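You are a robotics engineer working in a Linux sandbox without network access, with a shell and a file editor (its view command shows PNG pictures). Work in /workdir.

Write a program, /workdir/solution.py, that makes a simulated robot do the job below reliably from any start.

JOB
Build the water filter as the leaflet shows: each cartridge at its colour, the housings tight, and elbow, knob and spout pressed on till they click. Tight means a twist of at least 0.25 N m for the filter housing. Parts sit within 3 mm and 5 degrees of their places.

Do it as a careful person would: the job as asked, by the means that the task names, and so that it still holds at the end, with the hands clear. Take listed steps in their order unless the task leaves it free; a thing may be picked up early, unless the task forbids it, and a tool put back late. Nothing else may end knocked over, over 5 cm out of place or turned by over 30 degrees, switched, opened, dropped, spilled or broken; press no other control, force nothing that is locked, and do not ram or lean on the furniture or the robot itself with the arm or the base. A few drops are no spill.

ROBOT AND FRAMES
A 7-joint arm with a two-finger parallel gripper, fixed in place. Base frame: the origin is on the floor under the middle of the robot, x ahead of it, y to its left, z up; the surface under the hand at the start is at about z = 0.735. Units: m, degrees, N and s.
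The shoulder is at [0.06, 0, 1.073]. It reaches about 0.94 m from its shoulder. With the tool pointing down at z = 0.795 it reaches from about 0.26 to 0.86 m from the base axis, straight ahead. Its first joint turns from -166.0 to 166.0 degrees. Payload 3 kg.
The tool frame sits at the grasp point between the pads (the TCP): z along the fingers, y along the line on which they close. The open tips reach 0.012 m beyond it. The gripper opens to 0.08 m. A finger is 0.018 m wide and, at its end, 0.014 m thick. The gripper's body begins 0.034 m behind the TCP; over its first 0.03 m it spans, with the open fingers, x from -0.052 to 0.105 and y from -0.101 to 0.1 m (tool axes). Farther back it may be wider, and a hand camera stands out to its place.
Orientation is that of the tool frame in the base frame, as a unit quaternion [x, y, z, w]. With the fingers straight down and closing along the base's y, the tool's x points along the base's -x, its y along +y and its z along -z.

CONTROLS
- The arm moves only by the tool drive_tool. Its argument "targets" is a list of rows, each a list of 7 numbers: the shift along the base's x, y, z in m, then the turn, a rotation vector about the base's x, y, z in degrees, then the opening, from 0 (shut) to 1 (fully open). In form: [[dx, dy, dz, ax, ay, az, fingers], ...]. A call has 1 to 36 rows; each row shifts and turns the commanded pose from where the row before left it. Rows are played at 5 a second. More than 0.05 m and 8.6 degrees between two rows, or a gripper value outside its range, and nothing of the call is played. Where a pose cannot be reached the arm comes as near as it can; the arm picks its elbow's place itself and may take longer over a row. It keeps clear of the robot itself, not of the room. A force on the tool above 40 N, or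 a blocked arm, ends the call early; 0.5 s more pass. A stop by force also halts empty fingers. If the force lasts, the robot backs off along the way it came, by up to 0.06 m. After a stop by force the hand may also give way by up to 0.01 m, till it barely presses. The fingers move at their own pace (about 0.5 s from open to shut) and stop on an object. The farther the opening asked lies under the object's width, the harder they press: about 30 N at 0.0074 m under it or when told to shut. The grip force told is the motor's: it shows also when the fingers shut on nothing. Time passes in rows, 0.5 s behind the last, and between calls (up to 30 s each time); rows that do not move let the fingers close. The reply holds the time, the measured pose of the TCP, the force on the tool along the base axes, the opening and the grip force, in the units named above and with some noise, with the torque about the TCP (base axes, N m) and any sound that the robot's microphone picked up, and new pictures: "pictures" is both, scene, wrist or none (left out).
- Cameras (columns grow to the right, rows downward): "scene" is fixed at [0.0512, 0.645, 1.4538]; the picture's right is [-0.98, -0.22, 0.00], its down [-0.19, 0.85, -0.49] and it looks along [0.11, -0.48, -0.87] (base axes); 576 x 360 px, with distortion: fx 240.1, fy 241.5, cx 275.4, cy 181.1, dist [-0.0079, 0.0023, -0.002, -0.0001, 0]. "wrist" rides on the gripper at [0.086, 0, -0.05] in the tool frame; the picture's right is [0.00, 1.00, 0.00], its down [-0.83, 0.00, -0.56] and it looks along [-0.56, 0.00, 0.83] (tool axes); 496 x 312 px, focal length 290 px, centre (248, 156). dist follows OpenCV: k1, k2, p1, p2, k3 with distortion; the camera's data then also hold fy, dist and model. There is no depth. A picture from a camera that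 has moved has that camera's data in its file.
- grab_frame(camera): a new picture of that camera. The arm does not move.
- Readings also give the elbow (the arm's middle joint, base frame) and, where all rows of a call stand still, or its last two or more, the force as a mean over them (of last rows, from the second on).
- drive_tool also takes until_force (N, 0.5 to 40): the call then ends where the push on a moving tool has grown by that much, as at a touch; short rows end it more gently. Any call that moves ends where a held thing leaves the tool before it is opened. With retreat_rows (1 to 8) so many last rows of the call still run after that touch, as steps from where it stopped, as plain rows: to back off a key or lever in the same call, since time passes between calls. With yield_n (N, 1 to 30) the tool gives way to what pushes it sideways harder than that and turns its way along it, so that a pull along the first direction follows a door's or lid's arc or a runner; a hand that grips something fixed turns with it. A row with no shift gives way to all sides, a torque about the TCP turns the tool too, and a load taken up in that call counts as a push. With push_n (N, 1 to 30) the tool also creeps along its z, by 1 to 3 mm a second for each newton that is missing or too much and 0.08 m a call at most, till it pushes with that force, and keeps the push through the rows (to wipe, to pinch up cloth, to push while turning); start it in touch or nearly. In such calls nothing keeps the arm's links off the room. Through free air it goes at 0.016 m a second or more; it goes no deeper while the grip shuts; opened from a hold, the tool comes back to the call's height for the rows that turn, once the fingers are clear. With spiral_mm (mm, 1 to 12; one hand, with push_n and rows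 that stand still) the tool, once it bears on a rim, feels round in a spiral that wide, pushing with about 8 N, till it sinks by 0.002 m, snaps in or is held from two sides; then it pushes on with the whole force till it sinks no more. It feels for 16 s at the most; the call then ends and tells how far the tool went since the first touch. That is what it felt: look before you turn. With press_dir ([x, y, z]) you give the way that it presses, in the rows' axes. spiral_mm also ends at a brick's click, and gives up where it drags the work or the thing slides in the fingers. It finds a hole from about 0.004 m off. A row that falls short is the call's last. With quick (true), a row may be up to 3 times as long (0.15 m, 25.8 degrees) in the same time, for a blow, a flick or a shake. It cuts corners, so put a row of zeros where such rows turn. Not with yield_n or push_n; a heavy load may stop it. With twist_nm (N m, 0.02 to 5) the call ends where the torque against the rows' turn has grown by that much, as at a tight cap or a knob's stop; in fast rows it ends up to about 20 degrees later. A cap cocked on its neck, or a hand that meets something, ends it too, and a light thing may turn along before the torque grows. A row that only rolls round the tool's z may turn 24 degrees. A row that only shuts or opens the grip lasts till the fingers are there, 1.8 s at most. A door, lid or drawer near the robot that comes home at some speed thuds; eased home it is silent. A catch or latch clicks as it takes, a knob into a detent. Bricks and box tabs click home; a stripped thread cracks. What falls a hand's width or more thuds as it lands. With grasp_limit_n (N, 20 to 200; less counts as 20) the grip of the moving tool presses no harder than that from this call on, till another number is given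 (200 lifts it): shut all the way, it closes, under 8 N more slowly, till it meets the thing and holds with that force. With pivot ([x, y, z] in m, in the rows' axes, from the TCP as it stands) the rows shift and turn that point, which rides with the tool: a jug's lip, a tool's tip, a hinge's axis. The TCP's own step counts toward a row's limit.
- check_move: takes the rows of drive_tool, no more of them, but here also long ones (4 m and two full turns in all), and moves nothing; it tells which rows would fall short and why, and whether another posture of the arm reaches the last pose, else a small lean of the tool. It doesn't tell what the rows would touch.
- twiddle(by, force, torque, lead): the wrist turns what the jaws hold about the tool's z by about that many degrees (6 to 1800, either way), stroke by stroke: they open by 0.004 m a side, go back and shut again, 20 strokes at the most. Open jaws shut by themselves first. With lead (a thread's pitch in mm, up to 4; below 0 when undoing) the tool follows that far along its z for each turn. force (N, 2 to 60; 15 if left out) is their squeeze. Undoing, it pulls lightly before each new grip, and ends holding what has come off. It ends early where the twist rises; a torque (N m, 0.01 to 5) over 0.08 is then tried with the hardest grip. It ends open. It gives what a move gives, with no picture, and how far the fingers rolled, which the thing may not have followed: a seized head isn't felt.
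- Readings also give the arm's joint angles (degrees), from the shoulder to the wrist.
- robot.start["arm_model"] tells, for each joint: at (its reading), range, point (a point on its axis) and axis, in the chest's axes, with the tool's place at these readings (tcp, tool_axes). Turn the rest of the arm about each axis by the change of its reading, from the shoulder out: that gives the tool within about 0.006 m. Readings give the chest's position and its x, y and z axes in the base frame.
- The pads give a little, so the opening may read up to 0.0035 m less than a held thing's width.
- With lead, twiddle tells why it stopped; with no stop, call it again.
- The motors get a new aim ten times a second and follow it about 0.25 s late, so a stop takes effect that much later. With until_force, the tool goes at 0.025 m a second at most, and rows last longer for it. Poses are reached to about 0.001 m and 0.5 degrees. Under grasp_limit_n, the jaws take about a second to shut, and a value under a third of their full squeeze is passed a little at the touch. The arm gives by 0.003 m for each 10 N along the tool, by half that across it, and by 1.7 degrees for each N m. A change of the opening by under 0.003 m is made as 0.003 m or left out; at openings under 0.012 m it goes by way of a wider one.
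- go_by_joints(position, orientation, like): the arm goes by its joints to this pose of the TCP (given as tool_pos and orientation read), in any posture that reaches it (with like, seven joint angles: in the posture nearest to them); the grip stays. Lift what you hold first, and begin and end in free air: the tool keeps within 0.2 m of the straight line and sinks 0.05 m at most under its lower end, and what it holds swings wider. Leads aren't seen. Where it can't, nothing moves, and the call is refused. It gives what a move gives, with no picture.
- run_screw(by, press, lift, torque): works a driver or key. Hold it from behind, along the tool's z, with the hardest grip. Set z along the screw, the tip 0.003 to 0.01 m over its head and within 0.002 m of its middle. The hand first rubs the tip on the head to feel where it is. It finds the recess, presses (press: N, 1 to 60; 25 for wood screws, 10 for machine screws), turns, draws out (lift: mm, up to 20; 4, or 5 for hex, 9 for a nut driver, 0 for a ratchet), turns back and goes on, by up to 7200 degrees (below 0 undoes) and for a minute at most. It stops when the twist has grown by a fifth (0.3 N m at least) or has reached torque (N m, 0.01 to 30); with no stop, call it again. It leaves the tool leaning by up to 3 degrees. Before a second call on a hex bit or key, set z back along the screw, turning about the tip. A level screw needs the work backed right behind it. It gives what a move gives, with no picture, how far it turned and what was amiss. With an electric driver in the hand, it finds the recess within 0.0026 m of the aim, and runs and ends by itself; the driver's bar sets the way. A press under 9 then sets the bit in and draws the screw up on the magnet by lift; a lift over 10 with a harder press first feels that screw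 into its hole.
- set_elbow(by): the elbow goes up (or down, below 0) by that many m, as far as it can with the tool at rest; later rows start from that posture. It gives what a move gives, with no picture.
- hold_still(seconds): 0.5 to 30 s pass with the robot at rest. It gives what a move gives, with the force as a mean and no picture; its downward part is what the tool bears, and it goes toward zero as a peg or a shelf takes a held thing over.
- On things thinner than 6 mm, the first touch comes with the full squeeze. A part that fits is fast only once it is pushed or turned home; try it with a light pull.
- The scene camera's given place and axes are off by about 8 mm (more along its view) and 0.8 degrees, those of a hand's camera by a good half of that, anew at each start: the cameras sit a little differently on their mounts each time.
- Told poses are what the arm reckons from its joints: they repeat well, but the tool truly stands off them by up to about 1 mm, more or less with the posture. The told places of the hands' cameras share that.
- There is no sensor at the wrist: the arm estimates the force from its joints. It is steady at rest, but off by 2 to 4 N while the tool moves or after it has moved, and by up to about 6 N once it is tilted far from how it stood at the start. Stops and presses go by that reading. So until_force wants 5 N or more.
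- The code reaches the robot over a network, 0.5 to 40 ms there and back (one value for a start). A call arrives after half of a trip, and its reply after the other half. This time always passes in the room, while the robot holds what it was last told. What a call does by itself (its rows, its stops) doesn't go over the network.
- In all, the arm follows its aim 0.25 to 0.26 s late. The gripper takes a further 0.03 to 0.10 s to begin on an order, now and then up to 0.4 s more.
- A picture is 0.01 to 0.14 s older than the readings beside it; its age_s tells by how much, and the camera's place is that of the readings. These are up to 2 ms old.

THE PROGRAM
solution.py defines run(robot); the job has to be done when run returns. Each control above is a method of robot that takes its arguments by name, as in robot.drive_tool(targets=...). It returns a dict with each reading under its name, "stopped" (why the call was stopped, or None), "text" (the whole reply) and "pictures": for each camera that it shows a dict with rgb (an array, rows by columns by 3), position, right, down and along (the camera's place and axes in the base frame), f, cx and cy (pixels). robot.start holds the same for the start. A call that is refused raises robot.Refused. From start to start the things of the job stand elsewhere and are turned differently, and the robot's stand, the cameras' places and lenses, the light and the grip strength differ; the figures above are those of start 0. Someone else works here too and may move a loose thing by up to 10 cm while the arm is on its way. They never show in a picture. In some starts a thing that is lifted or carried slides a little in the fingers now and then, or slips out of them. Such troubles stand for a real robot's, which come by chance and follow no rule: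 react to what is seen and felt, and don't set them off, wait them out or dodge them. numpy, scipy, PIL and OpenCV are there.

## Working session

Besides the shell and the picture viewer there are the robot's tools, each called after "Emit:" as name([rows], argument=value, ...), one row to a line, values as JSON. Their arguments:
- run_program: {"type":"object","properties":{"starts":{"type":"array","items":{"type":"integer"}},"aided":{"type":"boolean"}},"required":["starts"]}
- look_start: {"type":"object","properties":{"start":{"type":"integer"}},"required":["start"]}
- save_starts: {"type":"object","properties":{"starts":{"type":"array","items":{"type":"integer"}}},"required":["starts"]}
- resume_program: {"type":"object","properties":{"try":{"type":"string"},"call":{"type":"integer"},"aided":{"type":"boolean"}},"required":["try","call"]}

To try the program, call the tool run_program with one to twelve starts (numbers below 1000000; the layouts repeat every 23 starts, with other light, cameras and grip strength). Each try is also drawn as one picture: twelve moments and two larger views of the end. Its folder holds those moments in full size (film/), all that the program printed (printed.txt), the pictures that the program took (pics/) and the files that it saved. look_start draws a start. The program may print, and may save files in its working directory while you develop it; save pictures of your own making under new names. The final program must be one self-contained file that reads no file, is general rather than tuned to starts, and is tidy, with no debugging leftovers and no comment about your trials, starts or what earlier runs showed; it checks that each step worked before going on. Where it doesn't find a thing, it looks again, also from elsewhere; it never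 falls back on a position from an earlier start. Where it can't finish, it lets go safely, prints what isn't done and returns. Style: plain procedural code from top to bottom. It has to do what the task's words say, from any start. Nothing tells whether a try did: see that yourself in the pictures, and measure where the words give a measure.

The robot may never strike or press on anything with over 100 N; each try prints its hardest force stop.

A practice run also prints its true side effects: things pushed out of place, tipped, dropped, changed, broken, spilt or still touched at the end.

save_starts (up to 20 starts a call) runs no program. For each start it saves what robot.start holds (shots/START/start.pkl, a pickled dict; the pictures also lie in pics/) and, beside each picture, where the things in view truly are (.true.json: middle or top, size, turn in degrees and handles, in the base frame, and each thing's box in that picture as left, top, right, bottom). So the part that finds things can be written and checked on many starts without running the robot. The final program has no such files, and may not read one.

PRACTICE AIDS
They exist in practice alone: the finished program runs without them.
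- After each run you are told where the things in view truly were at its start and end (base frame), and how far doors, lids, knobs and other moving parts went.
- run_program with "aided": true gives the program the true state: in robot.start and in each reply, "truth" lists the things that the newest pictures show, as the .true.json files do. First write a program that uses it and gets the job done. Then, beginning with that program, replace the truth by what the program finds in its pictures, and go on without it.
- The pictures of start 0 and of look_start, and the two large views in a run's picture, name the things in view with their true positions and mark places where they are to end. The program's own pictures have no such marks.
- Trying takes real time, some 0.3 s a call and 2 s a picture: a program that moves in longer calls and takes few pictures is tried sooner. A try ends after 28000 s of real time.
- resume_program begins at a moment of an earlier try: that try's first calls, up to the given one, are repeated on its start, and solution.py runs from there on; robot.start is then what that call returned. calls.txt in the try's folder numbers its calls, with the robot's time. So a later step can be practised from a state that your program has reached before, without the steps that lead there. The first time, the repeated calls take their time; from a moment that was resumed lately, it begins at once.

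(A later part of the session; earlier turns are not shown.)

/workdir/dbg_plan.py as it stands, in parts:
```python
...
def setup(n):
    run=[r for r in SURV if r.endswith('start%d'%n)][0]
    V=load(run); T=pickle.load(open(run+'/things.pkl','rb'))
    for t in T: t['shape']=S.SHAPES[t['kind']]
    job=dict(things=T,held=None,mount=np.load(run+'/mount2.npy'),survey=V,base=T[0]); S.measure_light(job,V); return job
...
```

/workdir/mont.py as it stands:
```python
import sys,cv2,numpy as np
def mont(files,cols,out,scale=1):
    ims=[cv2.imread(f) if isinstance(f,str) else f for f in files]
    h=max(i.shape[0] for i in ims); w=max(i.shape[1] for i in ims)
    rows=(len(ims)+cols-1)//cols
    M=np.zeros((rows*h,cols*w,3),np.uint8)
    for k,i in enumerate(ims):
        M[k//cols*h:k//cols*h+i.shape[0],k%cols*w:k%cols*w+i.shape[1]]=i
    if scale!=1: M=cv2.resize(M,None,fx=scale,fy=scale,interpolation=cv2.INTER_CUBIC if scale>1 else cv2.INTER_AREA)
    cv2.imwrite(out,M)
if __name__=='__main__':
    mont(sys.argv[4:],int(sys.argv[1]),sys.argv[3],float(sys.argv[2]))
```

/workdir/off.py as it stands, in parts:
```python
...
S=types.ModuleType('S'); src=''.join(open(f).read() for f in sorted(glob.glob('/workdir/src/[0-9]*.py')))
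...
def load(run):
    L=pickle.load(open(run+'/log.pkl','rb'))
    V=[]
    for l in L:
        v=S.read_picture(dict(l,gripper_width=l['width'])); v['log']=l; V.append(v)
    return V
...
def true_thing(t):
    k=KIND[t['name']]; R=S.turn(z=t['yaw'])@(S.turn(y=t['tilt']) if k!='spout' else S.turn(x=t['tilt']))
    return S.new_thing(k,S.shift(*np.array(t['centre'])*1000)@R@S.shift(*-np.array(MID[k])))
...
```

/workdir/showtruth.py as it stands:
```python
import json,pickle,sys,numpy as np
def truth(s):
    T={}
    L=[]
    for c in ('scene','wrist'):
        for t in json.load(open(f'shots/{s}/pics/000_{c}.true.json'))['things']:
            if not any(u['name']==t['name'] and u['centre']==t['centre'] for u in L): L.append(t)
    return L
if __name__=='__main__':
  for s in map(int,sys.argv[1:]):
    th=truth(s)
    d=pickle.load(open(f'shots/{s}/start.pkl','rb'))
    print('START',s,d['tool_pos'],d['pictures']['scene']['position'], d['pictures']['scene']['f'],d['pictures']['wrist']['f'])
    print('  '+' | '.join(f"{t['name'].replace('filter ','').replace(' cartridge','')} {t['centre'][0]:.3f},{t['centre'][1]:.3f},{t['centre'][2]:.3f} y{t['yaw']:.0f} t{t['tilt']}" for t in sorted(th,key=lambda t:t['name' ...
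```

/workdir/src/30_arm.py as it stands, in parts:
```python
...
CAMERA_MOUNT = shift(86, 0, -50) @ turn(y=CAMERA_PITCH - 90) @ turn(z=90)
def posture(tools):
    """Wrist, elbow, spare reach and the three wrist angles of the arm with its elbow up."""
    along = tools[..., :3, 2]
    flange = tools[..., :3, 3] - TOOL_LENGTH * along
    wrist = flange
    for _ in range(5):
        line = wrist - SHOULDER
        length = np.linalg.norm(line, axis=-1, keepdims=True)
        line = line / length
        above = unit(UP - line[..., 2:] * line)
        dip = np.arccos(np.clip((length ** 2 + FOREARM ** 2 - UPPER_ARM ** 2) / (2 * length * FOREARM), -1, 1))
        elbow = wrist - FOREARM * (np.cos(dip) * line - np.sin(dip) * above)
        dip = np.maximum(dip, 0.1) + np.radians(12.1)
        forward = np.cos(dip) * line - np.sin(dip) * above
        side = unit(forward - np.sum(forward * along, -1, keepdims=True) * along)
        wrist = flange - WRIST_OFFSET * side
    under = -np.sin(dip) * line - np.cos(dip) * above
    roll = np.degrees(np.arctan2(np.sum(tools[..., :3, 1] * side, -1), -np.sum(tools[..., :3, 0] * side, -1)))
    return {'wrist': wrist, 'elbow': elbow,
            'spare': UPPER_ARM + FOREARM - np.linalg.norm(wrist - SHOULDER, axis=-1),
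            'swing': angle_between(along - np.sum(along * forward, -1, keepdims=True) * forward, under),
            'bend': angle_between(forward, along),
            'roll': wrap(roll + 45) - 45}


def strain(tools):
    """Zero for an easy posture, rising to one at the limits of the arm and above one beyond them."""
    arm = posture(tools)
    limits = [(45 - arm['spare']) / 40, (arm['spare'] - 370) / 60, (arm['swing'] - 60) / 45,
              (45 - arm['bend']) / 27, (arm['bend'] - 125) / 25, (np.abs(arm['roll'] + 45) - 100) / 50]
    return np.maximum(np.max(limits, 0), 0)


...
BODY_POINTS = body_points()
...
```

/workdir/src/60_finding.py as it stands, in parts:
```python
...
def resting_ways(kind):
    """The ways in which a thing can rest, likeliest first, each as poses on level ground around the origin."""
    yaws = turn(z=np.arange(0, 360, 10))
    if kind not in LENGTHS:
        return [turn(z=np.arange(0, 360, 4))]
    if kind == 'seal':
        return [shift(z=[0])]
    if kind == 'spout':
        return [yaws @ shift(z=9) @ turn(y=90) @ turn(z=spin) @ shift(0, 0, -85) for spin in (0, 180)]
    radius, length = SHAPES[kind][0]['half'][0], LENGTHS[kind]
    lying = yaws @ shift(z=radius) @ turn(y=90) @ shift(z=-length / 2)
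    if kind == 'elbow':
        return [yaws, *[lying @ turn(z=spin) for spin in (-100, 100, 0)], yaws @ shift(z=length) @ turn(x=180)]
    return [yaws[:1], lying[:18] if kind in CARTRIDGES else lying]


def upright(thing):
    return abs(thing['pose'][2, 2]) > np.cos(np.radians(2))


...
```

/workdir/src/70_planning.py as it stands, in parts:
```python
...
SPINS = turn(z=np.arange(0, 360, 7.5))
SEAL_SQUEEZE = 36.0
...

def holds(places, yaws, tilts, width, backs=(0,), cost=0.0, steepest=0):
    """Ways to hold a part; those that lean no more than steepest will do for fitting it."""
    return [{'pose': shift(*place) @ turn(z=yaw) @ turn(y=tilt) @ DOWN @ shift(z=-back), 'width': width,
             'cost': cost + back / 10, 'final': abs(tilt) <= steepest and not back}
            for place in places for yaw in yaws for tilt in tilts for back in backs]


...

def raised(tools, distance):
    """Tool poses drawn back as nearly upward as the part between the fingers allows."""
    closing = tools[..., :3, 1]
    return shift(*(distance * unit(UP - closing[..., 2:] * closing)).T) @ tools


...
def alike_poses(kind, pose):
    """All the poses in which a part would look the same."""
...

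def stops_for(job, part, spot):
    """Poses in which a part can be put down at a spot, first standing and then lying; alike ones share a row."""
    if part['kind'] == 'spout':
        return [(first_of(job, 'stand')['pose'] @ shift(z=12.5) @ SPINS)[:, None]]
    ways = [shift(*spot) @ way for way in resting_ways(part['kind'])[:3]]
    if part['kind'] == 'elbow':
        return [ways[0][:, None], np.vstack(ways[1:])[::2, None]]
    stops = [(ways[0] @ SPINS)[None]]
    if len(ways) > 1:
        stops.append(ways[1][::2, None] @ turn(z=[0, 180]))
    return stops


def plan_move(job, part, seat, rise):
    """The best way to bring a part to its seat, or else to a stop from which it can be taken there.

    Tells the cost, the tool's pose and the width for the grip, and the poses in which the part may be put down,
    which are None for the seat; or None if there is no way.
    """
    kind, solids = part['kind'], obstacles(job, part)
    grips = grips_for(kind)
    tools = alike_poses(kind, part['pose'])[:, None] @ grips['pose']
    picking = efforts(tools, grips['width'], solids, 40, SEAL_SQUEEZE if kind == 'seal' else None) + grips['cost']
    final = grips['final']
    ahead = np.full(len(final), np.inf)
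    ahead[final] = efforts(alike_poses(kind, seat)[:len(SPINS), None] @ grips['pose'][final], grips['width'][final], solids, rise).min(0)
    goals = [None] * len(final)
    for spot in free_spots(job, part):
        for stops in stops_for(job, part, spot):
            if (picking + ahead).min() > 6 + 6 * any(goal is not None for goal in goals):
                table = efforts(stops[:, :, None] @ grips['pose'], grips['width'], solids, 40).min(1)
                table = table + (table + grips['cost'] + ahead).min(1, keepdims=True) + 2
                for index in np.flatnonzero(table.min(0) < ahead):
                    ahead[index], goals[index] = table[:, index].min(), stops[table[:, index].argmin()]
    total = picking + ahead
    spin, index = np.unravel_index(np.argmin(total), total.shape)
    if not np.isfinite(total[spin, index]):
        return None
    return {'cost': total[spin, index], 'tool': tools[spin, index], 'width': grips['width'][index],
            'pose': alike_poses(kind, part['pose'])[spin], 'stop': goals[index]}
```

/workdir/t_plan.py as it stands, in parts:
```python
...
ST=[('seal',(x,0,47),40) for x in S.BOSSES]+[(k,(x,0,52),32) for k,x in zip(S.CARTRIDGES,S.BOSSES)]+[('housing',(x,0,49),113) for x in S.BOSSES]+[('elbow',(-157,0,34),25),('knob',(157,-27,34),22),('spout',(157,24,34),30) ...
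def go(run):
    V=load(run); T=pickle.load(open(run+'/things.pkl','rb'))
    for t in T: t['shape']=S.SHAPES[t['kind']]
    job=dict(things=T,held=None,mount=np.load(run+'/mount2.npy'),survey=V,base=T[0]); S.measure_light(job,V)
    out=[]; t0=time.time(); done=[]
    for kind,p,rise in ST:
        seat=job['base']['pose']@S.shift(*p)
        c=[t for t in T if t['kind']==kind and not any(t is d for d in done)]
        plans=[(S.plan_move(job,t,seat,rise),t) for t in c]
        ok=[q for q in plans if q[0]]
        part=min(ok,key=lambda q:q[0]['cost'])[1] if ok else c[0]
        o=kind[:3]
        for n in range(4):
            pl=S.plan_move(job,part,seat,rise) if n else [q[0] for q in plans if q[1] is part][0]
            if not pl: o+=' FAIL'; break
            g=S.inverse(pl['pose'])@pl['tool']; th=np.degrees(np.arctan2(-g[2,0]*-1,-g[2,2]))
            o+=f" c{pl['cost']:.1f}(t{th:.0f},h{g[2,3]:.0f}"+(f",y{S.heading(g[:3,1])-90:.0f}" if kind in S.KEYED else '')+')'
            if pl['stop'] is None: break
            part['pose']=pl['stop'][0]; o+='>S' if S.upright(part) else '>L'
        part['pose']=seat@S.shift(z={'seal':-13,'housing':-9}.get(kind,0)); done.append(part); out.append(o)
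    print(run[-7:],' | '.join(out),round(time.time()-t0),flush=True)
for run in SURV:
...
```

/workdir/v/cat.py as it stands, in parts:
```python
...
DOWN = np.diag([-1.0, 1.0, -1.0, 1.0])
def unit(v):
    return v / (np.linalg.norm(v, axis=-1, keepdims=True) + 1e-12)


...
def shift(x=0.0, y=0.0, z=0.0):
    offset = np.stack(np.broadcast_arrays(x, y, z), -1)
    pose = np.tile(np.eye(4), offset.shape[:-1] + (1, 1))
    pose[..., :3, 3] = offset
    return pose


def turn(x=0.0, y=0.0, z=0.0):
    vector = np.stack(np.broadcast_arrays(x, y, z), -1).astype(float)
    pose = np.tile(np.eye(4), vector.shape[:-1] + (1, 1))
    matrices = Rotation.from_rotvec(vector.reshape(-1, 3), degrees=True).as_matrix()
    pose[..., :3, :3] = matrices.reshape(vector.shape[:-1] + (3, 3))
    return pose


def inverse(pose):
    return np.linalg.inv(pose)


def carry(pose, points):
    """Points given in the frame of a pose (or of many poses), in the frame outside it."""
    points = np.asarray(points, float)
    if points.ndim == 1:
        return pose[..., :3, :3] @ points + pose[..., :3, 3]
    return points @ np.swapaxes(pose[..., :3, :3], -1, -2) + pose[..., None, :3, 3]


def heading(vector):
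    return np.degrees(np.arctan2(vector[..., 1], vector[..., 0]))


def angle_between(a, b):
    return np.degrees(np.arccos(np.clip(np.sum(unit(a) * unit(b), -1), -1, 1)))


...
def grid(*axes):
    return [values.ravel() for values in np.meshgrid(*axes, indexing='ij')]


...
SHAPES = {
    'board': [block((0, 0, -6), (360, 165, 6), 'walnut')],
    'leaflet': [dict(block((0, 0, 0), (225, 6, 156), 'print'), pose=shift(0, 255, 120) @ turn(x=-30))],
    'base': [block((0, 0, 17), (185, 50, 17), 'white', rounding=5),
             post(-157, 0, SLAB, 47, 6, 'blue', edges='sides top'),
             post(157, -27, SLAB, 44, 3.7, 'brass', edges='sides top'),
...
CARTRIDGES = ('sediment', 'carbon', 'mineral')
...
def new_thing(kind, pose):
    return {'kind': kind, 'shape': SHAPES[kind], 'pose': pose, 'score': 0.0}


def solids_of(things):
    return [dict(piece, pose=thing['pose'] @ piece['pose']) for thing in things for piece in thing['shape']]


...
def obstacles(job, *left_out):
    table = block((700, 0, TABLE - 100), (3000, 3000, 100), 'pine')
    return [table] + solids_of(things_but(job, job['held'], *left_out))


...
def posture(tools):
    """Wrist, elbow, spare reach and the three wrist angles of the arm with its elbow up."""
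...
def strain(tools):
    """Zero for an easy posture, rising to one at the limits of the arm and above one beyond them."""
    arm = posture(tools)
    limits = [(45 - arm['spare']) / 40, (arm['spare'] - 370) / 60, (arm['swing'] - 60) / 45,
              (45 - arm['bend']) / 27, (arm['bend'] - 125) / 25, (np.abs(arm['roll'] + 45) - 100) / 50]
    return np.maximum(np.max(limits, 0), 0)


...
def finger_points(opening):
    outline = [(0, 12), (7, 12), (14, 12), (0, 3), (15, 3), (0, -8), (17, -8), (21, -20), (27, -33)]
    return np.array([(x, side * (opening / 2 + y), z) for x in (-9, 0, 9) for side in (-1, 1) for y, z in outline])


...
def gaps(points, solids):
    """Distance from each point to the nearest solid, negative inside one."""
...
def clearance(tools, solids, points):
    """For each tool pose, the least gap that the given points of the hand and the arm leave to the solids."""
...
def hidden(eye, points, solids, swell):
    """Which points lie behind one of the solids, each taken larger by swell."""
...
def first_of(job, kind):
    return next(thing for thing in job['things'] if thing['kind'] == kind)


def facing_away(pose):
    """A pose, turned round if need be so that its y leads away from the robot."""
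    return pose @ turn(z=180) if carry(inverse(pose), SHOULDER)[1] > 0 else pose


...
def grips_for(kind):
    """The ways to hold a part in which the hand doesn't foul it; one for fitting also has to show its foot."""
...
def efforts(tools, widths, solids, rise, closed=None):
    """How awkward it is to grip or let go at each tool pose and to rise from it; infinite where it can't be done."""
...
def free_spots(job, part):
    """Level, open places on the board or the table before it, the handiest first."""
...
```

View /workdir/v/a.png

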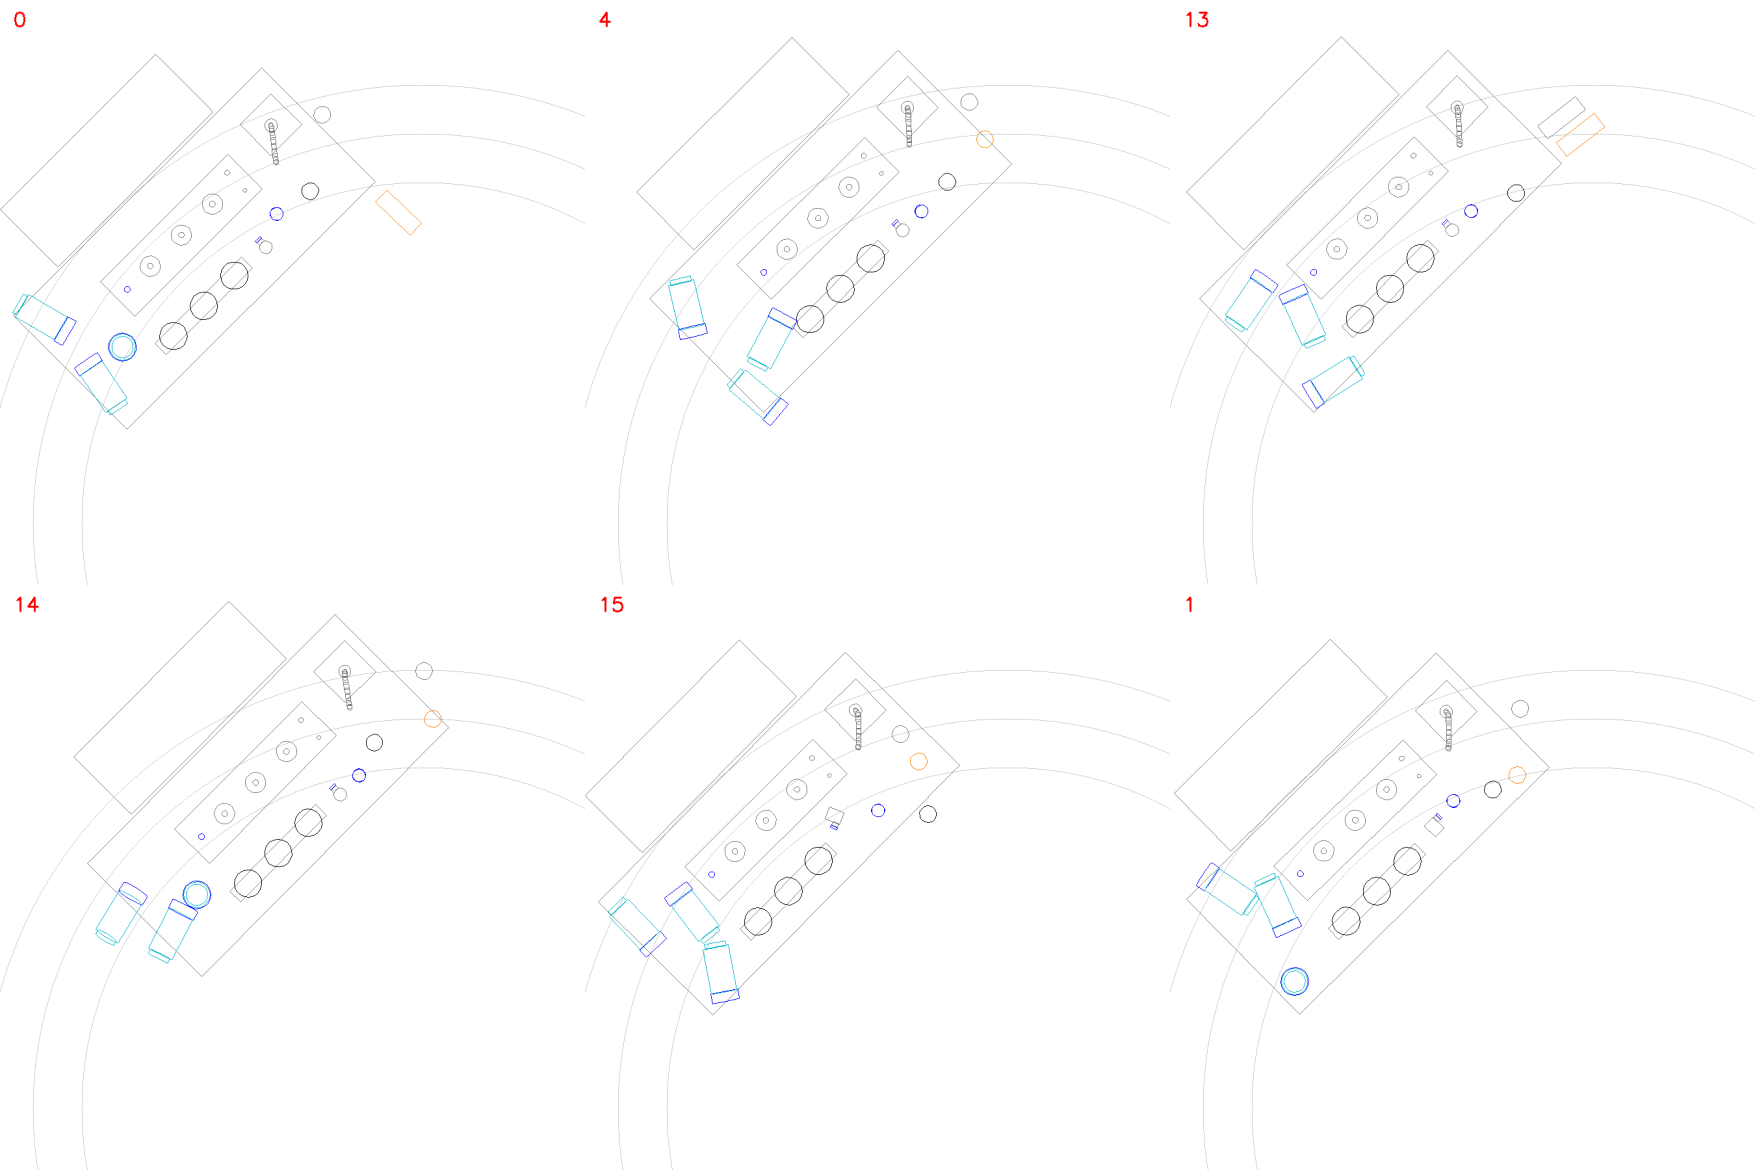

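```bash
cd /workdir && cat > dbg2.py <<'E'
from dbg_plan import *
for n in (1,10,11,15,18,20):
    job=setup(n); e=S.first_of(job,'elbow'); B=S.facing_away(job['base']['pose']); L=S.inverse(B)@e['pose']
    print(n,'pos',L[:3,3],'axis',L[:3,2],'outlet',-L[:3,0],'slope',np.degrees(np.arcsin(-L[2,0])).round(1), 'spots',[S.carry(S.inverse(B),s).round() for s in S.free_spots(job,e)])
    g=S.grips_for('elbow'); tools=e['pose']@g['pose']
    for name,sol in (('all',S.obstacles(job,e)),('ground',S.obstacles(job,e)[:1]+S.solids_of([S.first_of(job,'board')]))):
        c=S.efforts(tools,g['width'],sol,40); ok=np.isfinite(c)
        th=np.degrees(np.arctan2(g['pose'][:,2,0],-g['pose'][:,2,2]))
        print('  ',name,sorted(set((int(round(t)),int(round(S.heading(p[:3,1])-90))) for t,p in zip(th[ok],g['pose'][ok]))))
E
python3 dbg2.py
```

```text
1 pos [ 107.02 -138.83   12.62] axis [-0.03  1.    0.01] outlet [ 1.    0.03 -0.05] slope -3.1 spots [array([ 121., -327.,  -12.]), array([-399., -330.,  -12.]), array([-199., -329.,  -12.])]
   all [(-100, -90), (-95, -90), (-90, -90), (-85, -90), (-80, -90)]
   ground [(-100, -90), (-95, -90), (-90, -90), (-85, -90), (-80, -90)]
10 pos [  83.44 -116.72   10.56] axis [0.92 0.38 0.07] outlet [ 0.38 -0.92 -0.06] slope -3.2 spots [array([-410., -305.,  -14.]), array([ 390., -320.,  -14.]), array([-130., -311.,  -14.])]
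   all [(-90, -90), (90, 90)]
   ground [(-90, -90), (-85, -90), (-80, -90), (-75, -90), (-70, -90), (-65, -90), (-60, -90), (60, 90), (65, 90), (70, 90), (75, 90), (80, 90), (85, 90), (90, 90)]
11 pos [ 112.43 -134.48   12.67] axis [-0.2   0.98 -0.01] outlet [ 0.98  0.2  -0.04] slope -2.4 spots [array([-360., -389.,  -12.]), array([ 118., -346.,  -12.]), array([-201., -375.,  -12.])]
   all [(-105, -90), (-100, -90), (-95, -90), (-90, -90), (-85, -90), (-80, -90), (-75, -90)]
   ground [(-105, -90), (-100, -90), (-95, -90), (-90, -90), (-85, -90), (-80, -90), (-75, -90)]
15 pos [ 99.93 -78.45  12.34] axis [ 0.38 -0.92 -0.  ] outlet [-0.92 -0.38 -0.02] slope -0.9 spots [array([  81., -328.,  -13.]), array([-399., -330.,  -13.]), array([-119., -329.,  -13.])]
   all [(75, 90), (80, 90), (85, 90), (90, 90), (95, 90), (100, 90), (105, 90), (110, 90)]
   ground [(75, 90), (80, 90), (85, 90), (90, 90), (95, 90), (100, 90), (105, 90), (110, 90), (115, 90), (120, 90)]
18 pos [ 111.64 -106.46   12.1 ] axis [0.94 0.33 0.02] outlet [ 0.33 -0.94 -0.01] slope -0.6 spots [array([ 118., -324.,  -12.]), array([ 351., -265.,  -12.]), array([ -44., -334.,  -12.])]
   all []
   ground [(-105, -90), (-100, -90), (-95, -90), (-90, -90), (-85, -90), (-80, -90), (-75, -90), (-70, -90), (-65, -90), (-60, -90), (-55, -90), (60, 90), (65, 90), (70, 90), (75, 90), (80, 90), (85, 90), (90, 90), (95, 90), (100, 90), (105, 90), (110, 90), (115, 90), (120, 90)]
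20 pos [ 84.28 -89.79  11.91] axis [ 0.77 -0.63  0.01] outlet [-0.63 -0.77 -0.01] slope -0.6 spots [array([ 120., -328.,  -12.]), array([ -40., -327.,  -12.]), array([-400., -296.,  -12.])]
   all [(-85, -90), (-80, -90), (-75, -90), (-70, -90), (-65, -90), (-60, -90), (60, 90), (65, 90), (70, 90), (75, 90), (80, 90), (85, 90), (90, 90), (95, 90), (100, 90), (105, 90), (110, 90)]
   ground [(-85, -90), (-80, -90), (-75, -90), (-70, -90), (-65, -90), (-60, -90), (60, 90), (65, 90), (70, 90), (75, 90), (80, 90), (85, 90), (90, 90), (95, 90), (100, 90), (105, 90), (110, 90), (115, 90), (120, 90)]
```

```bash
cd /workdir && cat > dbg3.py <<'E'
from dbg_plan import *
for n in (0,3,11,18):
    job=setup(n); B=job['base']['pose']; job['things']=[t for t in job['things'] if t['kind'] in('base','board','leaflet','rest','stand','spout')]+[S.new_thing('housing',B@S.shift(x,0,40)) for x in S.BOSSES]
    sol=S.obstacles(job)
    print(n)
    for yaw in (0,180):
      for th in ((-15,-20,-25,-30,-35) if yaw==0 else (35,40,45,50)):
        t=(B@S.shift(-157,0,54)@S.turn(z=yaw)@S.turn(y=th)@S.DOWN)[None]; a=S.posture(t)
        print('  ',yaw,th,'strain',S.strain(t),{k:a[k].round() for k in('spare','swing','bend','roll')},'body',S.clearance(t,sol,S.BODY_POINTS),'fing',S.clearance(t,sol,S.finger_points(33)))
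E
python3 dbg3.py; python3 -c "
import pickle; d=pickle.load(open('/workdir/shots/0/start.pkl','rb')); print([(j['at'],j['range']) for j in d['arm_model']['joints']] if 'joints' in d['arm_model'] else d['arm_model'])"
```

```text
0
   0 -15 strain [1.05] {'spare': array([22.]), 'swing': array([17.]), 'bend': array([63.]), 'roll': array([108.])} body [1.62] fing [6.08]
   0 -20 strain [1.11] {'spare': array([18.]), 'swing': array([22.]), 'bend': array([66.]), 'roll': array([111.])} body [6.73] fing [5.65]
   0 -25 strain [1.16] {'spare': array([14.]), 'swing': array([26.]), 'bend': array([70.]), 'roll': array([113.])} body [12.09] fing [5.32]
   0 -30 strain [1.19] {'spare': array([9.]), 'swing': array([31.]), 'bend': array([74.]), 'roll': array([115.])} body [17.67] fing [5.11]
   0 -35 strain [1.21] {'spare': array([4.]), 'swing': array([35.]), 'bend': array([78.]), 'roll': array([116.])} body [23.42] fing [5.01]
   180 35 strain [1.02] {'spare': array([4.]), 'swing': array([35.]), 'bend': array([78.]), 'roll': array([-64.])} body [-0.26] fing [5.01]
   180 40 strain [1.16] {'spare': array([-2.]), 'swing': array([39.]), 'bend': array([81.]), 'roll': array([-63.])} body [1.3] fing [5.02]
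   180 45 strain [1.32] {'spare': array([-8.]), 'swing': array([43.]), 'bend': array([83.]), 'roll': array([-61.])} body [9.22] fing [5.15]
   180 50 strain [1.47] {'spare': array([-14.]), 'swing': array([47.]), 'bend': array([86.]), 'roll': array([-59.])} body [17.9] fing [5.39]
3
   0 -15 strain [1.19] {'spare': array([148.]), 'swing': array([22.]), 'bend': array([42.]), 'roll': array([115.])} body [1.62] fing [6.08]
   0 -20 strain [1.29] {'spare': array([143.]), 'swing': array([28.]), 'bend': array([46.]), 'roll': array([120.])} body [6.73] fing [5.65]
   0 -25 strain [1.38] {'spare': array([137.]), 'swing': array([33.]), 'bend': array([49.]), 'roll': array([124.])} body [12.09] fing [5.32]
   0 -30 strain [1.46] {'spare': array([131.]), 'swing': array([38.]), 'bend': array([53.]), 'roll': array([128.])} body [17.67] fing [5.11]
   0 -35 strain [1.52] {'spare': array([125.]), 'swing': array([42.]), 'bend': array([57.]), 'roll': array([131.])} body [23.42] fing [5.01]
   180 35 strain [0.] {'spare': array([125.]), 'swing': array([42.]), 'bend': array([57.]), 'roll': array([-49.])} body [-0.26] fing [5.01]
   180 40 strain [0.] {'spare': array([118.]), 'swing': array([45.]), 'bend': array([61.]), 'roll': array([-46.])} body [1.3] fing [5.02]
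   180 45 strain [0.] {'spare': array([112.]), 'swing': array([49.]), 'bend': array([66.]), 'roll': array([-44.])} body [9.22] fing [5.15]
   180 50 strain [0.] {'spare': array([105.]), 'swing': array([51.]), 'bend': array([70.]), 'roll': array([-42.])} body [17.9] fing [5.39]
11
   0 -15 strain [1.54] {'spare': array([-17.]), 'swing': array([16.]), 'bend': array([71.]), 'roll': array([107.])} body [1.62] fing [6.08]
   0 -20 strain [1.65] {'spare': array([-21.]), 'swing': array([20.]), 'bend': array([73.]), 'roll': array([110.])} body [6.73] fing [5.65]
   0 -25 strain [1.77] {'spare': array([-26.]), 'swing': array([25.]), 'bend': array([75.]), 'roll': array([112.])} body [12.09] fing [5.32]
   0 -30 strain [1.9] {'spare': array([-31.]), 'swing': array([30.]), 'bend': array([77.]), 'roll': array([114.])} body [17.67] fing [5.11]
   0 -35 strain [2.04] {'spare': array([-37.]), 'swing': array([34.]), 'bend': array([79.]), 'roll': array([116.])} body [23.42] fing [5.01]
   180 35 strain [2.04] {'spare': array([-37.]), 'swing': array([34.]), 'bend': array([79.]), 'roll': array([-64.])} body [-0.26] fing [5.01]
   180 40 strain [2.19] {'spare': array([-43.]), 'swing': array([38.]), 'bend': array([82.]), 'roll': array([-62.])} body [1.3] fing [5.02]
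   180 45 strain [2.35] {'spare': array([-49.]), 'swing': array([43.]), 'bend': array([84.]), 'roll': array([-60.])} body [9.22] fing [5.15]
   180 50 strain [2.51] {'spare': array([-55.]), 'swing': array([47.]), 'bend': array([87.]), 'roll': array([-59.])} body [17.9] fing [5.39]
18
   0 -15 strain [0.] {'spare': array([68.]), 'swing': array([19.]), 'bend': array([53.]), 'roll': array([-108.])} body [0.47] fing [6.08]
   0 -20 strain [0.] {'spare': array([65.]), 'swing': array([24.]), 'bend': array([55.]), 'roll': array([-112.])} body [4.18] fing [5.65]
   0 -25 strain [0.] {'spare': array([60.]), 'swing': array([29.]), 'bend': array([58.]), 'roll': array([-116.])} body [1.94] fing [5.32]
   0 -30 strain [0.] {'spare': array([56.]), 'swing': array([34.]), 'bend': array([62.]), 'roll': array([-119.])} body [1.29] fing [5.11]
   0 -35 strain [0.] {'spare': array([51.]), 'swing': array([38.]), 'bend': array([65.]), 'roll': array([-122.])} body [2.34] fing [5.01]
   180 35 strain [0.07] {'spare': array([51.]), 'swing': array([38.]), 'bend': array([65.]), 'roll': array([58.])} body [-0.26] fing [5.01]
   180 40 strain [0.02] {'spare': array([45.]), 'swing': array([42.]), 'bend': array([69.]), 'roll': array([56.])} body [0.86] fing [5.02]
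   180 45 strain [0.14] {'spare': array([40.]), 'swing': array([46.]), 'bend': array([73.]), 'roll': array([54.])} body [5.11] fing [5.15]
   180 50 strain [0.28] {'spare': array([34.]), 'swing': array([50.]), 'bend': array([77.]), 'roll': array([53.])} body [-2.94] fing [5.39]
{'at': [23.1, -29.64, 1.5, 153.62, 0.84, 56.05, 23.89], 'range': [[-164.0, 164.0], [-99.0, 99.0], [-164.0, 164.0], [6.0, 174.0], [-164.0, 164.0], [-33.0, 179.0], [-209.0, 119.0]], 'point': [[0.06, 0.0, 0.0], [0.06, 0.0, 0.0], [-0.0838, -0.0613, 0.2746], [-0.0187, -0.0312, 0.3154], [0.314, 0.1177, 0.1692], [0.314, 0.1177, 0.1692], [0.3945, 0.1533, 0.0621]], 'axis': [[0.0, 0.0, 1.0], [-0.3923, 0.9199, 0.0], [-0.455, -0.194, 0.8691], [-0.4131, 0.9106, -0.013], [0.7581, 0.3359, -0.559], [-0.4057, 0.914, -0.0008], [-0.0003, -0.0011, -1.0]], 'slides': [False, False, False, False, False, False, False], 'tcp': [0.3944, 0.1532, -0.0379], 'tool_axes': [[-1.0, -0.0007, 0.0003], [-0.0007, 1.0, -0.0011], [-0.0003, -0.0011, -1.0]]}
```

```bash
cd /workdir && cat > dbg4.py <<'E'
from off import *
from showtruth import truth
sh=S.SHAPES['elbow']
cls=[]
for h in (20,25):
 for yaw in list(range(-60,61,10))+list(range(120,241,10)):
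  for th in range(-75,76,5):
   for dx in (0,-4,4):
    G=S.shift(0,0,h)@S.turn(z=yaw)@S.shift(dx)@S.turn(y=th)@S.DOWN
    if S.gaps(S.carry(G,S.BODY_POINTS),sh).min()>5 and S.gaps(S.carry(G,np.vstack([[(x,s*13.7,z) for x in(-9,-4,0,4,9) for s in(-1,1) for z in range(-20,13,4)],S.finger_points(28)])),sh).min()>.3: cls.append((h,yaw,th,dx,G))
for yaw in (-90,90):
  for th in range(-95,96,5): cls.append((23.6,yaw,th,0,S.shift(-5.5,0,23.6)@S.turn(z=yaw)@S.turn(y=th)@S.DOWN))
G=np.array([c[-1] for c in cls]); print(len(G), sorted(set((c[1],c[3]) for c in cls if c[2]==45 and c[0]==20)))
for n in range(23):
    T=[true_thing(t) for t in truth(n) if t['name'] in('filter base','seal rest','walnut pastry board')]
    b=[t for t in T if t['kind']=='base']
    if not b: print(n,'no base'); continue
    B=b[0]['pose']; T+=[S.new_thing('housing',B@S.shift(x,0,40)) for x in S.BOSSES]
    sol=S.obstacles(dict(things=T,held=None))
    t=B@S.shift(-157,0,34)@G
    c=S.efforts(t,np.array([37 if k[0]==23.6 else 26 for k in cls]),sol,25); a=S.posture(t)
    o=np.argsort(c); flat=[k for k in o if cls[k][0]==23.6][:1]; cen=[k for k in o if cls[k][3]==0][:2]
    print(n,round(np.hypot(*(t[0,:2,3]-[60,0]))),np.isfinite(c).sum(),[(cls[k][:4],round(float(c[k]),1),int(a['spare'][k])) for k in list(o[:1])+cen+flat])
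E
python3 dbg4.py
```

```text
2080 [(-30, 4), (-20, -4), (-20, 0), (-20, 4), (-10, -4), (-10, 0), (-10, 4), (0, -4), (0, 0), (0, 4), (10, -4), (10, 0), (10, 4), (20, -4), (20, 0), (20, 4), (30, 4), (160, -4), (170, -4), (170, 0), (170, 4), (180, -4), (180, 0), (180, 4), (190, -4), (190, 0), (190, 4), (200, -4)]
0 770 47 [((25, 200, 50, 0), 1.0, 35), ((25, 200, 50, 0), 1.0, 35), ((25, 200, 55, 0), 1.2, 32), ((23.6, 90, 60, 0), inf, -192)]
1 767 47 [((25, 200, 50, 0), 0.9, 36), ((25, 200, 50, 0), 0.9, 36), ((25, 200, 55, 0), 1.1, 34), ((23.6, 90, 60, 0), inf, -188)]
2 770 47 [((25, 200, 50, 0), 1.0, 35), ((25, 200, 50, 0), 1.0, 35), ((25, 200, 55, 0), 1.2, 32), ((23.6, 90, 60, 0), inf, -192)]
3 642 149 [((25, 180, 45, 4), 0.7, 112), ((25, 160, 50, 0), 0.8, 59), ((20, 170, 50, 0), 0.8, 81), ((23.6, 90, 60, 0), inf, -65)]
4 715 150 [((25, 180, 45, 4), 0.7, 59), ((20, 180, 50, 0), 0.8, 54), ((25, 180, 50, 0), 0.8, 54), ((23.6, 90, 60, 0), inf, -138)]
5 716 122 [((25, 180, 45, 4), 0.7, 49), ((25, 180, 50, 0), 0.8, 44), ((20, 180, 50, 0), 0.8, 43), ((23.6, 90, 60, 0), inf, -139)]
6 770 47 [((25, 200, 50, 0), 1.0, 35), ((25, 200, 50, 0), 1.0, 35), ((25, 200, 55, 0), 1.2, 32), ((23.6, 90, 60, 0), inf, -192)]
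7 770 41 [((25, 200, 50, 0), 1.1, 31), ((25, 200, 50, 0), 1.1, 31), ((25, 200, 55, 0), 1.3, 29), ((23.6, 90, 60, 0), inf, -191)]
8 647 155 [((25, 180, 45, 4), 0.7, 118), ((25, 160, 50, 0), 0.8, 65), ((20, 170, 50, 0), 0.8, 88), ((23.6, 90, 60, 0), inf, -70)]
9 701 139 [((25, 180, 45, 4), 0.7, 64), ((20, 180, 50, 0), 0.8, 58), ((25, 180, 50, 0), 0.8, 59), ((23.6, 90, 60, 0), inf, -124)]
10 711 97 [((25, 190, 45, 4), 0.7, 61), ((20, 190, 50, 0), 0.8, 55), ((25, 190, 50, 0), 0.8, 56), ((23.6, 90, 60, 0), inf, -132)]
11 808 6 [((25, 30, -30, 0), 2.3, 19), ((25, 30, -30, 0), 2.3, 19), ((23.6, 90, 60, 0), inf, -229), ((23.6, 90, 60, 0), inf, -229)]
12 720 99 [((25, 190, 45, 4), 0.7, 59), ((20, 190, 50, 0), 0.8, 54), ((25, 190, 50, 0), 0.8, 55), ((23.6, 90, 60, 0), inf, -141)]
13 766 74 [((25, 200, 50, 0), 0.8, 46), ((25, 200, 50, 0), 0.8, 46), ((25, 200, 55, 0), 1.0, 44), ((23.6, 90, 60, 0), inf, -189)]
14 716 166 [((25, 180, 45, 4), 0.7, 70), ((20, 180, 50, 0), 0.8, 65), ((25, 180, 50, 0), 0.8, 66), ((23.6, 90, 60, 0), inf, -136)]
15 770 47 [((25, 200, 50, 0), 1.0, 35), ((25, 200, 50, 0), 1.0, 35), ((25, 200, 55, 0), 1.2, 32), ((23.6, 90, 60, 0), inf, -192)]
16 765 75 [((25, 200, 50, 0), 0.8, 47), ((25, 200, 50, 0), 0.8, 47), ((25, 200, 55, 0), 1.0, 45), ((23.6, 90, 60, 0), inf, -188)]
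17 777 25 [((25, 200, 50, 0), 1.5, 21), ((25, 200, 50, 0), 1.5, 21), ((25, 200, 55, 0), 1.9, 18), ((23.6, 90, 60, 0), inf, -197)]
18 731 295 [((25, -10, -25, -4), 0.4, 73), ((25, -20, -30, 0), 0.5, 86), ((20, -20, -30, 0), 0.5, 85), ((23.6, 90, 60, 0), inf, 119)]
19 765 102 [((25, 190, 45, 4), 0.8, 37), ((25, 200, 50, 0), 0.9, 55), ((25, 190, 50, 0), 1.0, 34), ((23.6, 90, 60, 0), inf, -187)]
20 706 153 [((25, 180, 45, 4), 0.7, 67), ((20, 180, 50, 0), 0.8, 61), ((25, 180, 50, 0), 0.8, 62), ((23.6, 90, 60, 0), inf, -129)]
21 716 122 [((25, 180, 45, 4), 0.7, 49), ((25, 180, 50, 0), 0.8, 44), ((20, 180, 50, 0), 0.8, 43), ((23.6, 90, 60, 0), inf, -139)]
22 740 29 [((25, 200, 50, 0), 0.9, 37), ((25, 200, 50, 0), 0.9, 37), ((25, 200, 55, 0), 1.2, 32), ((23.6, 90, 60, 0), inf, -156)]
```

```bash
cd /workdir && python3 - <<'E'
def sub(f,a,b):
    s=open(f).read(); assert a in s,(f,a); open(f,'w').write(s.replace(a,b,1))
sub('src/30_arm.py',"(np.abs(arm['roll'] + 45) - 100) / 50]","(np.abs(arm['roll'] + 45) - 100) / 57]")
sub('src/60_finding.py',"for spin in (-100, 100, 0)]","for spin in (-92, 92, 0)]")
s=open('src/70_planning.py').read()
a=s.index('def holds'); b=s.index('def raised')
s=s[:a]+'''def holds(places, yaws, tilts, width, backs=(0,), cost=0.0, steepest=-1, frame=np.eye(4)):
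    """Ways to hold a part; those that lean no more than steepest will do for fitting it."""
    return [{'pose': shift(*place) @ frame @ turn(z=yaw) @ turn(y=tilt) @ DOWN @ shift(z=-back), 'width': width,
             'cost': cost + back / 10, 'final': abs(tilt) <= steepest and not back}
            for place in places for yaw in yaws for tilt in tilts for back in backs]


def ways_to_hold(kind):
    near, far = range(-25, 26, 5), [tilt for tilt in range(-140, 141, 10) if abs(tilt) > 25]
    if kind == 'seal':
        return (holds([(0, 0, 3.5)], [0], range(-20, 21, 5), 55, steepest=20) +
                holds([(0, 0, 13.5)], [0], range(-10, 11, 5), 55, cost=3, steepest=10))
    if kind in CARTRIDGES:
        return (holds([(0, 0, 79)], [0], [*near, *far], 33.4, (0, 4), steepest=40) +
                holds([(0, 0, 64), (0, 0, 49)], [0], far, 33.4, (0, 4), cost=0.2))
    if kind == 'housing':
        return (holds([(0, 0, 103)], [0], near, 52, steepest=25) +
                holds([(0, 0, 92), (0, 0, 33)], [0], far, 52, (0, 5), cost=0.6) +
                holds([(0, 0, 75), (0, 0, 58)], [0], far, 52, (0, 5)))
    if kind == 'knob':
        return (holds([(0, 0, 14.5), (0, 0, 16.5)], [0], range(-40, 41, 5), 26.4, steepest=40) +
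                holds([(0, 0, 10), (0, 0, 16)], [0], far, 26.4, (0, 4), cost=1))
    if kind == 'elbow':
        yaws = [side + yaw for side in (0, 180) for yaw in range(-30, 31, 10)]
        return (holds([(0, 0, 24.5)], yaws, range(-55, 56, 5), 26, steepest=55) +
                holds([(-5.5, 0, 23.6)], (-90, 90), range(-120, 121, 5), 37, (1, 4), cost=0.5) +
                holds([(0, 0, 15.5)], (0, 180), range(-30, 31, 10), 31, (2.5, 4), cost=0.5, frame=turn(x=90)) +
                holds([(0, 0, 15.5)], (0, 180), range(-30, 31, 10), 31, (2.5, 4), cost=0.5, frame=turn(x=-90)))
    arc = [(0, -35 + 35 * np.cos(a), 130 + 35 * np.sin(a)) for a in np.radians((70, 90))]
    return holds(arc, (-90, 90), range(-35, 36, 5), 10, steepest=35)


def grips_for(kind):
    """The ways to hold a part in which the hand doesn't foul it; one for fitting also has to show its foot."""
    grips, shape = [], SHAPES[kind]
    for grip in ways_to_hold(kind):
        pads = np.stack(grid((-9, -4, 0, 4, 9), np.array([-1, 1]) * (grip['width'] / 2 + 2), range(-20, 13, 4)), 1)
        palm, fingers = [gaps(carry(grip['pose'], points), shape).min() for points in (BODY_POINTS, pads)]
        camera = grip['pose'] @ CAMERA_MOUNT
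        foot = (shape[0]['half'][0] + 1) * unit(camera[:3, 3] * [1, 1, 0])
        shown = angle_between(foot - camera[:3, 3], camera[:3, 2]) < 25.5 and not hidden(camera[:3, 3], foot[None], shape, 0)[0]
        if palm > 4.5 and fingers > 0.1:
            grips.append(dict(grip, final=grip['final'] and (shown or kind == 'elbow')))
    return {key: np.array([grip[key] for grip in grips]) for key in grips[0]}


'''+s[b:]
a=s.index('def stops_for')
s=s[:a]+'''def stops_for(job, part, spot):
    """Lots of poses in which a part can be put down at a spot, the best lot first; alike poses share a row."""
    if part['kind'] == 'spout':
        return [(first_of(job, 'stand')['pose'] @ shift(z=12.5) @ SPINS)[:, None]]
    ways = [shift(*spot) @ way for way in resting_ways(part['kind'])[:3]]
    if part['kind'] == 'elbow':
        on_rim = [ways[0][::2] @ shift(z=2.7) @ turn(x=lean) for lean in (-12, 12)]
        return [poses[:, None] for poses in (ways[0], np.vstack(on_rim), np.vstack(ways[1:])[::2])]
    return [(ways[0] @ SPINS)[None]] + [way[::2, None] @ turn(z=[0, 180]) for way in ways[1:]]


def plan_move(job, part, seat, rise):
    """The best way to bring a part to its seat, or else to a stop from which it can be taken further.

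    Tells the cost, the part's and the tool's pose and the width for the grip, and the poses in which the part
    may be put down, which are None for the seat. None if there is no way.
    """
    kind, solids = part['kind'], obstacles(job, part)
    grips, poses = grips_for(kind), alike_poses(kind, part['pose'])
    tools, widths, final = poses[:, None] @ grips['pose'], grips['width'], grips['final']
    picking = efforts(tools, widths, solids, 40, SEAL_SQUEEZE if kind == 'seal' else None) + grips['cost']
    if not np.isfinite(picking).any():
        return None
    ahead, goals, tables = np.full(len(final), np.inf), [None] * len(final), []
    seats = alike_poses(kind, seat)[:len(SPINS), None]
    ahead[final] = efforts(seats @ grips['pose'][final], widths[final], solids, rise).min(0)
    for stops in [stops for spot in free_spots(job, part) for stops in stops_for(job, part, spot)]:
        if (picking + ahead).min() < 6 + 5 * len(tables):
            break
        tables.append((stops, efforts(stops[:, :, None] @ grips['pose'], widths, solids, 40).min(1)))
        for stops, table in tables * 3:
            through = table + (table + grips['cost'] + ahead).min(1, keepdims=True) + 2
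            for index in np.flatnonzero(through.min(0) < ahead):
                ahead[index], goals[index] = through[:, index].min(), stops[through[:, index].argmin()]
    spin, index = np.unravel_index(np.argmin(picking + ahead), picking.shape)
    cost = picking[spin, index] + ahead[index]
    if not np.isfinite(cost):
        return None
    return {'cost': cost, 'pose': poses[spin], 'tool': tools[spin, index], 'width': widths[index], 'stop': goals[index]}

'''
open('src/70_planning.py','w').write(s)
s=open('t_plan.py').read()
s=s.replace("""    for kind,p,rise in ST:
        seat=job['base']['pose']@S.shift(*p)
        c=[t for t in T if t['kind']==kind and not any(t is d for d in done)]
        plans=[(S.plan_move(job,t,seat,rise),t) for t in c]
        ok=[q for q in plans if q[0]]
""","""    todo=list(ST)
    while todo:
      for kind,p,rise in todo:
        seat=job['base']['pose']@S.shift(*p)
        c=[t for t in T if t['kind']==kind and not any(t is d for d in done)]
        plans=[(S.plan_move(job,t,seat,rise),t) for t in c]
        ok=[q for q in plans if q[0]]
        if ok or kind not in S.CARTRIDGES or sum(t[0] in S.CARTRIDGES for t in todo)==1: break
      todo.remove((kind,p,rise))
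      if 1:
""").replace("range(4)","range(5)").replace("part['pose']=pl['stop'][0]; o+='>S' if S.upright(part) else '>L'","part['pose']=pl['stop'][0]\n            if .9<part['pose'][2,2]<.99: part['pose']=S.shift(*part['pose'][:3,3]-[0,0,2.7])@S.turn(z=S.heading(part['pose'][:3,0])); o+='r'\n            o+='>S' if S.upright(part) else '>L'")
open('t_plan.py','w').write(s)
E
(python3 t_plan.py 0 1 2 3 4 9 20 > a.txt 2>&1 & python3 t_plan.py 10 11 13 14 15 18  > b.txt 2>&1; wait); cat a.txt b.txt | sed 's/sea c[12][^|]*| //g'
```

```text
_start0 sed c1.7(t-30,h79) | car c0.1(t-5,h79) | min c4.5(t-60,h81)>S c0.4(t15,h79) | hou c0.1(t-5,h103) | hou c4.8(t90,h75)>S c0.4(t10,h103) | hou FAIL | elb c3.9(t15,h24,y-190)>S c1.7(t50,h24,y-160) | kno c3.5(t-15,h16) | spo c0.4(t-15,h165,y90) 67
_start1 sed c0.7(t-20,h79) | car c0.1(t-0,h79) | min c0.2(t-5,h79) | hou c0.3(t-5,h103) | hou c9.1(t-100,h57)>L c5.1(t-50,h95)>S c0.4(t10,h103) | hou c5.6(t70,h94)>S c0.4(t15,h103) | elb c15.3(t-80,h24,y-90)>L c10.0(t70,h25,y90)r>S c1.7(t50,h24,y-160) | kno c3.4(t-15,h16) | spo c0.5(t-15,h165,y90) 67
_start2 sed c0.1(t-10,h79) | car c0.1(t-0,h79) | min c0.4(t10,h79) | hou c0.1(t-5,h103) | hou c5.1(t60,h95)>S c0.4(t10,h103) | hou c5.2(t-50,h95)>S c0.4(t15,h103) | elb c3.9(t15,h24,y-190)>S c1.7(t50,h24,y-160) | kno c2.9(t-15,h17) | spo c0.6(t-15,h165,y90) 51
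_start3 sea c3.0(t5,h3) | sea c3.3(t5,h4) | sea c3.4(t10,h4) | sed c0.2(t-5,h79) | car c0.1(t5,h79) | min c0.0(t5,h79) | hou c4.9(t90,h75)>S c0.1(t10,h103) | hou c4.5(t90,h75)>S c0.1(t10,h103) | hou c4.8(t-50,h95)>S c0.1(t10,h103) | elb c3.7(t15,h24,y-200)>S c1.5(t50,h24,y-200) | kno c3.1(t-20,h16) | spo c0.3(t-10,h165,y90) 120
_start4 sea c3.2(t10,h4) | car c0.0(t0,h79) | min c0.1(t-10,h79) | sed c1.9(t30,h79) | hou c5.3(t90,h75)>S c0.2(t10,h103) | hou c4.9(t-50,h95)>S c0.2(t10,h103) | hou c6.4(t90,h75)>S c0.3(t10,h103) | elb c3.7(t15,h24,y-200)>S c1.6(t50,h24,y-180) | kno c2.7(t-15,h16) | spo c0.6(t-15,h165,y90) 86
_start9 sed c5.4(t-60,h81)>S c0.3(t20,h79) | car c4.2(t-60,h81)>S c0.1(t10,h79) | min c4.9(t80,h80)>S c0.2(t10,h79) | hou c0.0(t5,h103) | hou c5.2(t90,h75)>S c0.2(t10,h103) | hou c6.4(t-70,h94)>S c0.3(t10,h103) | elb c3.8(t15,h25,y-200)>S c1.6(t50,h24,y-180) | kno c3.0(t-15,h16) | spo c0.2(t-10,h165,y90) 83
start20 sed c3.0(t-40,h79) | car c0.0(t5,h79) | min c0.0(t-0,h79) | hou c4.7(t90,h75)>S c0.1(t10,h103) | hou c4.8(t90,h75)>S c0.2(t10,h103) | hou c5.0(t-50,h95)>S c0.4(t10,h103) | elb c8.5(t65,h25,y90)r>S c1.6(t50,h24,y-180) | kno c2.8(t-15,h16) | spo c0.4(t-15,h165,y90) 73
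start10 sea c4.7(t-0,h14) | sea c4.7(t0,h14) | sed c6.1(t80,h80)>S c0.1(t10,h79) | car c4.9(t-60,h79)>S c0.1(t15,h79) | min c0.0(t5,h79) | hou c0.0(t0,h103) | hou c5.4(t60,h95)>S c0.1(t10,h103) | hou c5.6(t-70,h94)>S c0.2(t10,h103) | elb c14.0(t0,h16,y15)>L c9.0(t70,h25,y90)r>S c1.6(t50,h24,y-170) | kno c3.0(t-15,h16) | spo c0.2(t-10,h165,y90) 106
start11 sed c2.7(t-40,h79) | car c0.4(t-10,h79) | min c0.4(t-15,h79) | hou c0.4(t-15,h103) | hou c5.1(t90,h75)>S c0.5(t-15,h103) | hou c8.0(t80,h76)>S c0.6(t20,h103) | elb c17.7(t-85,h24,y-90)>L c12.1(t70,h25,y90)r>S c3.9(t-30,h24,y30) | kno c3.7(t-25,h16) | spo c1.2(t-25,h165,y90) 39
start13 car c0.2(t-5,h79) | hou c4.8(t90,h75)>S c0.4(t10,h103) | hou c5.4(t-50,h95)>S c0.4(t15,h103) | hou c7.7(t80,h59)>S c0.5(t15,h103) | elb c3.8(t15,h25,y-200)>S c1.6(t50,h24,y-160) | kno c3.6(t-15,h17) | spo c1.0(t-20,h165,y90) | min FAIL | sed FAIL 72
start14 car c0.0(t-0,h79) | min c0.1(t-10,h79) | sed c5.7(t40,h82)>S c0.2(t10,h79) | hou c0.0(t5,h103) | hou c5.4(t-60,h95)>S c0.3(t10,h103) | hou c5.2(t-50,h95)>S c0.4(t15,h103) | elb c3.8(t15,h24,y-210)>S c1.6(t50,h24,y-190) | kno c3.6(t-25,h16) | spo c1.3(t-25,h165,y90) 110
start15 sed c0.3(t-10,h79) | car c0.3(t10,h79) | min c0.1(t-5,h79) | hou c5.2(t90,h75)>S c0.4(t10,h103) | hou c5.5(t90,h75)>S c0.4(t10,h103) | hou c11.0(t-100,h32)>L c5.1(t-50,h95)>S c0.4(t15,h103) | elb c16.1(t85,h24,y90)>L c10.0(t70,h25,y90)r>S c1.7(t50,h24,y-160) | kno c2.8(t-15,h17) | spo c0.6(t-15,h165,y90) 69
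start18 sed c0.1(t0,h79) | car c0.2(t10,h79) | min c0.1(t0,h79) | hou c0.0(t-0,h103) | hou c4.6(t90,h75)>S c0.2(t10,h103) | hou c5.0(t-50,h95)>S c0.3(t10,h103) | elb c20.4(t-2,h15,y-1)>L c14.4(t-75,h25,y-90)>L c9.3(t70,h25,y90)r>S c2.5(t-20,h24,y-10) | kno c3.6(t40,h16) | spo c2.3(t-0,h165,y-90) 146
```

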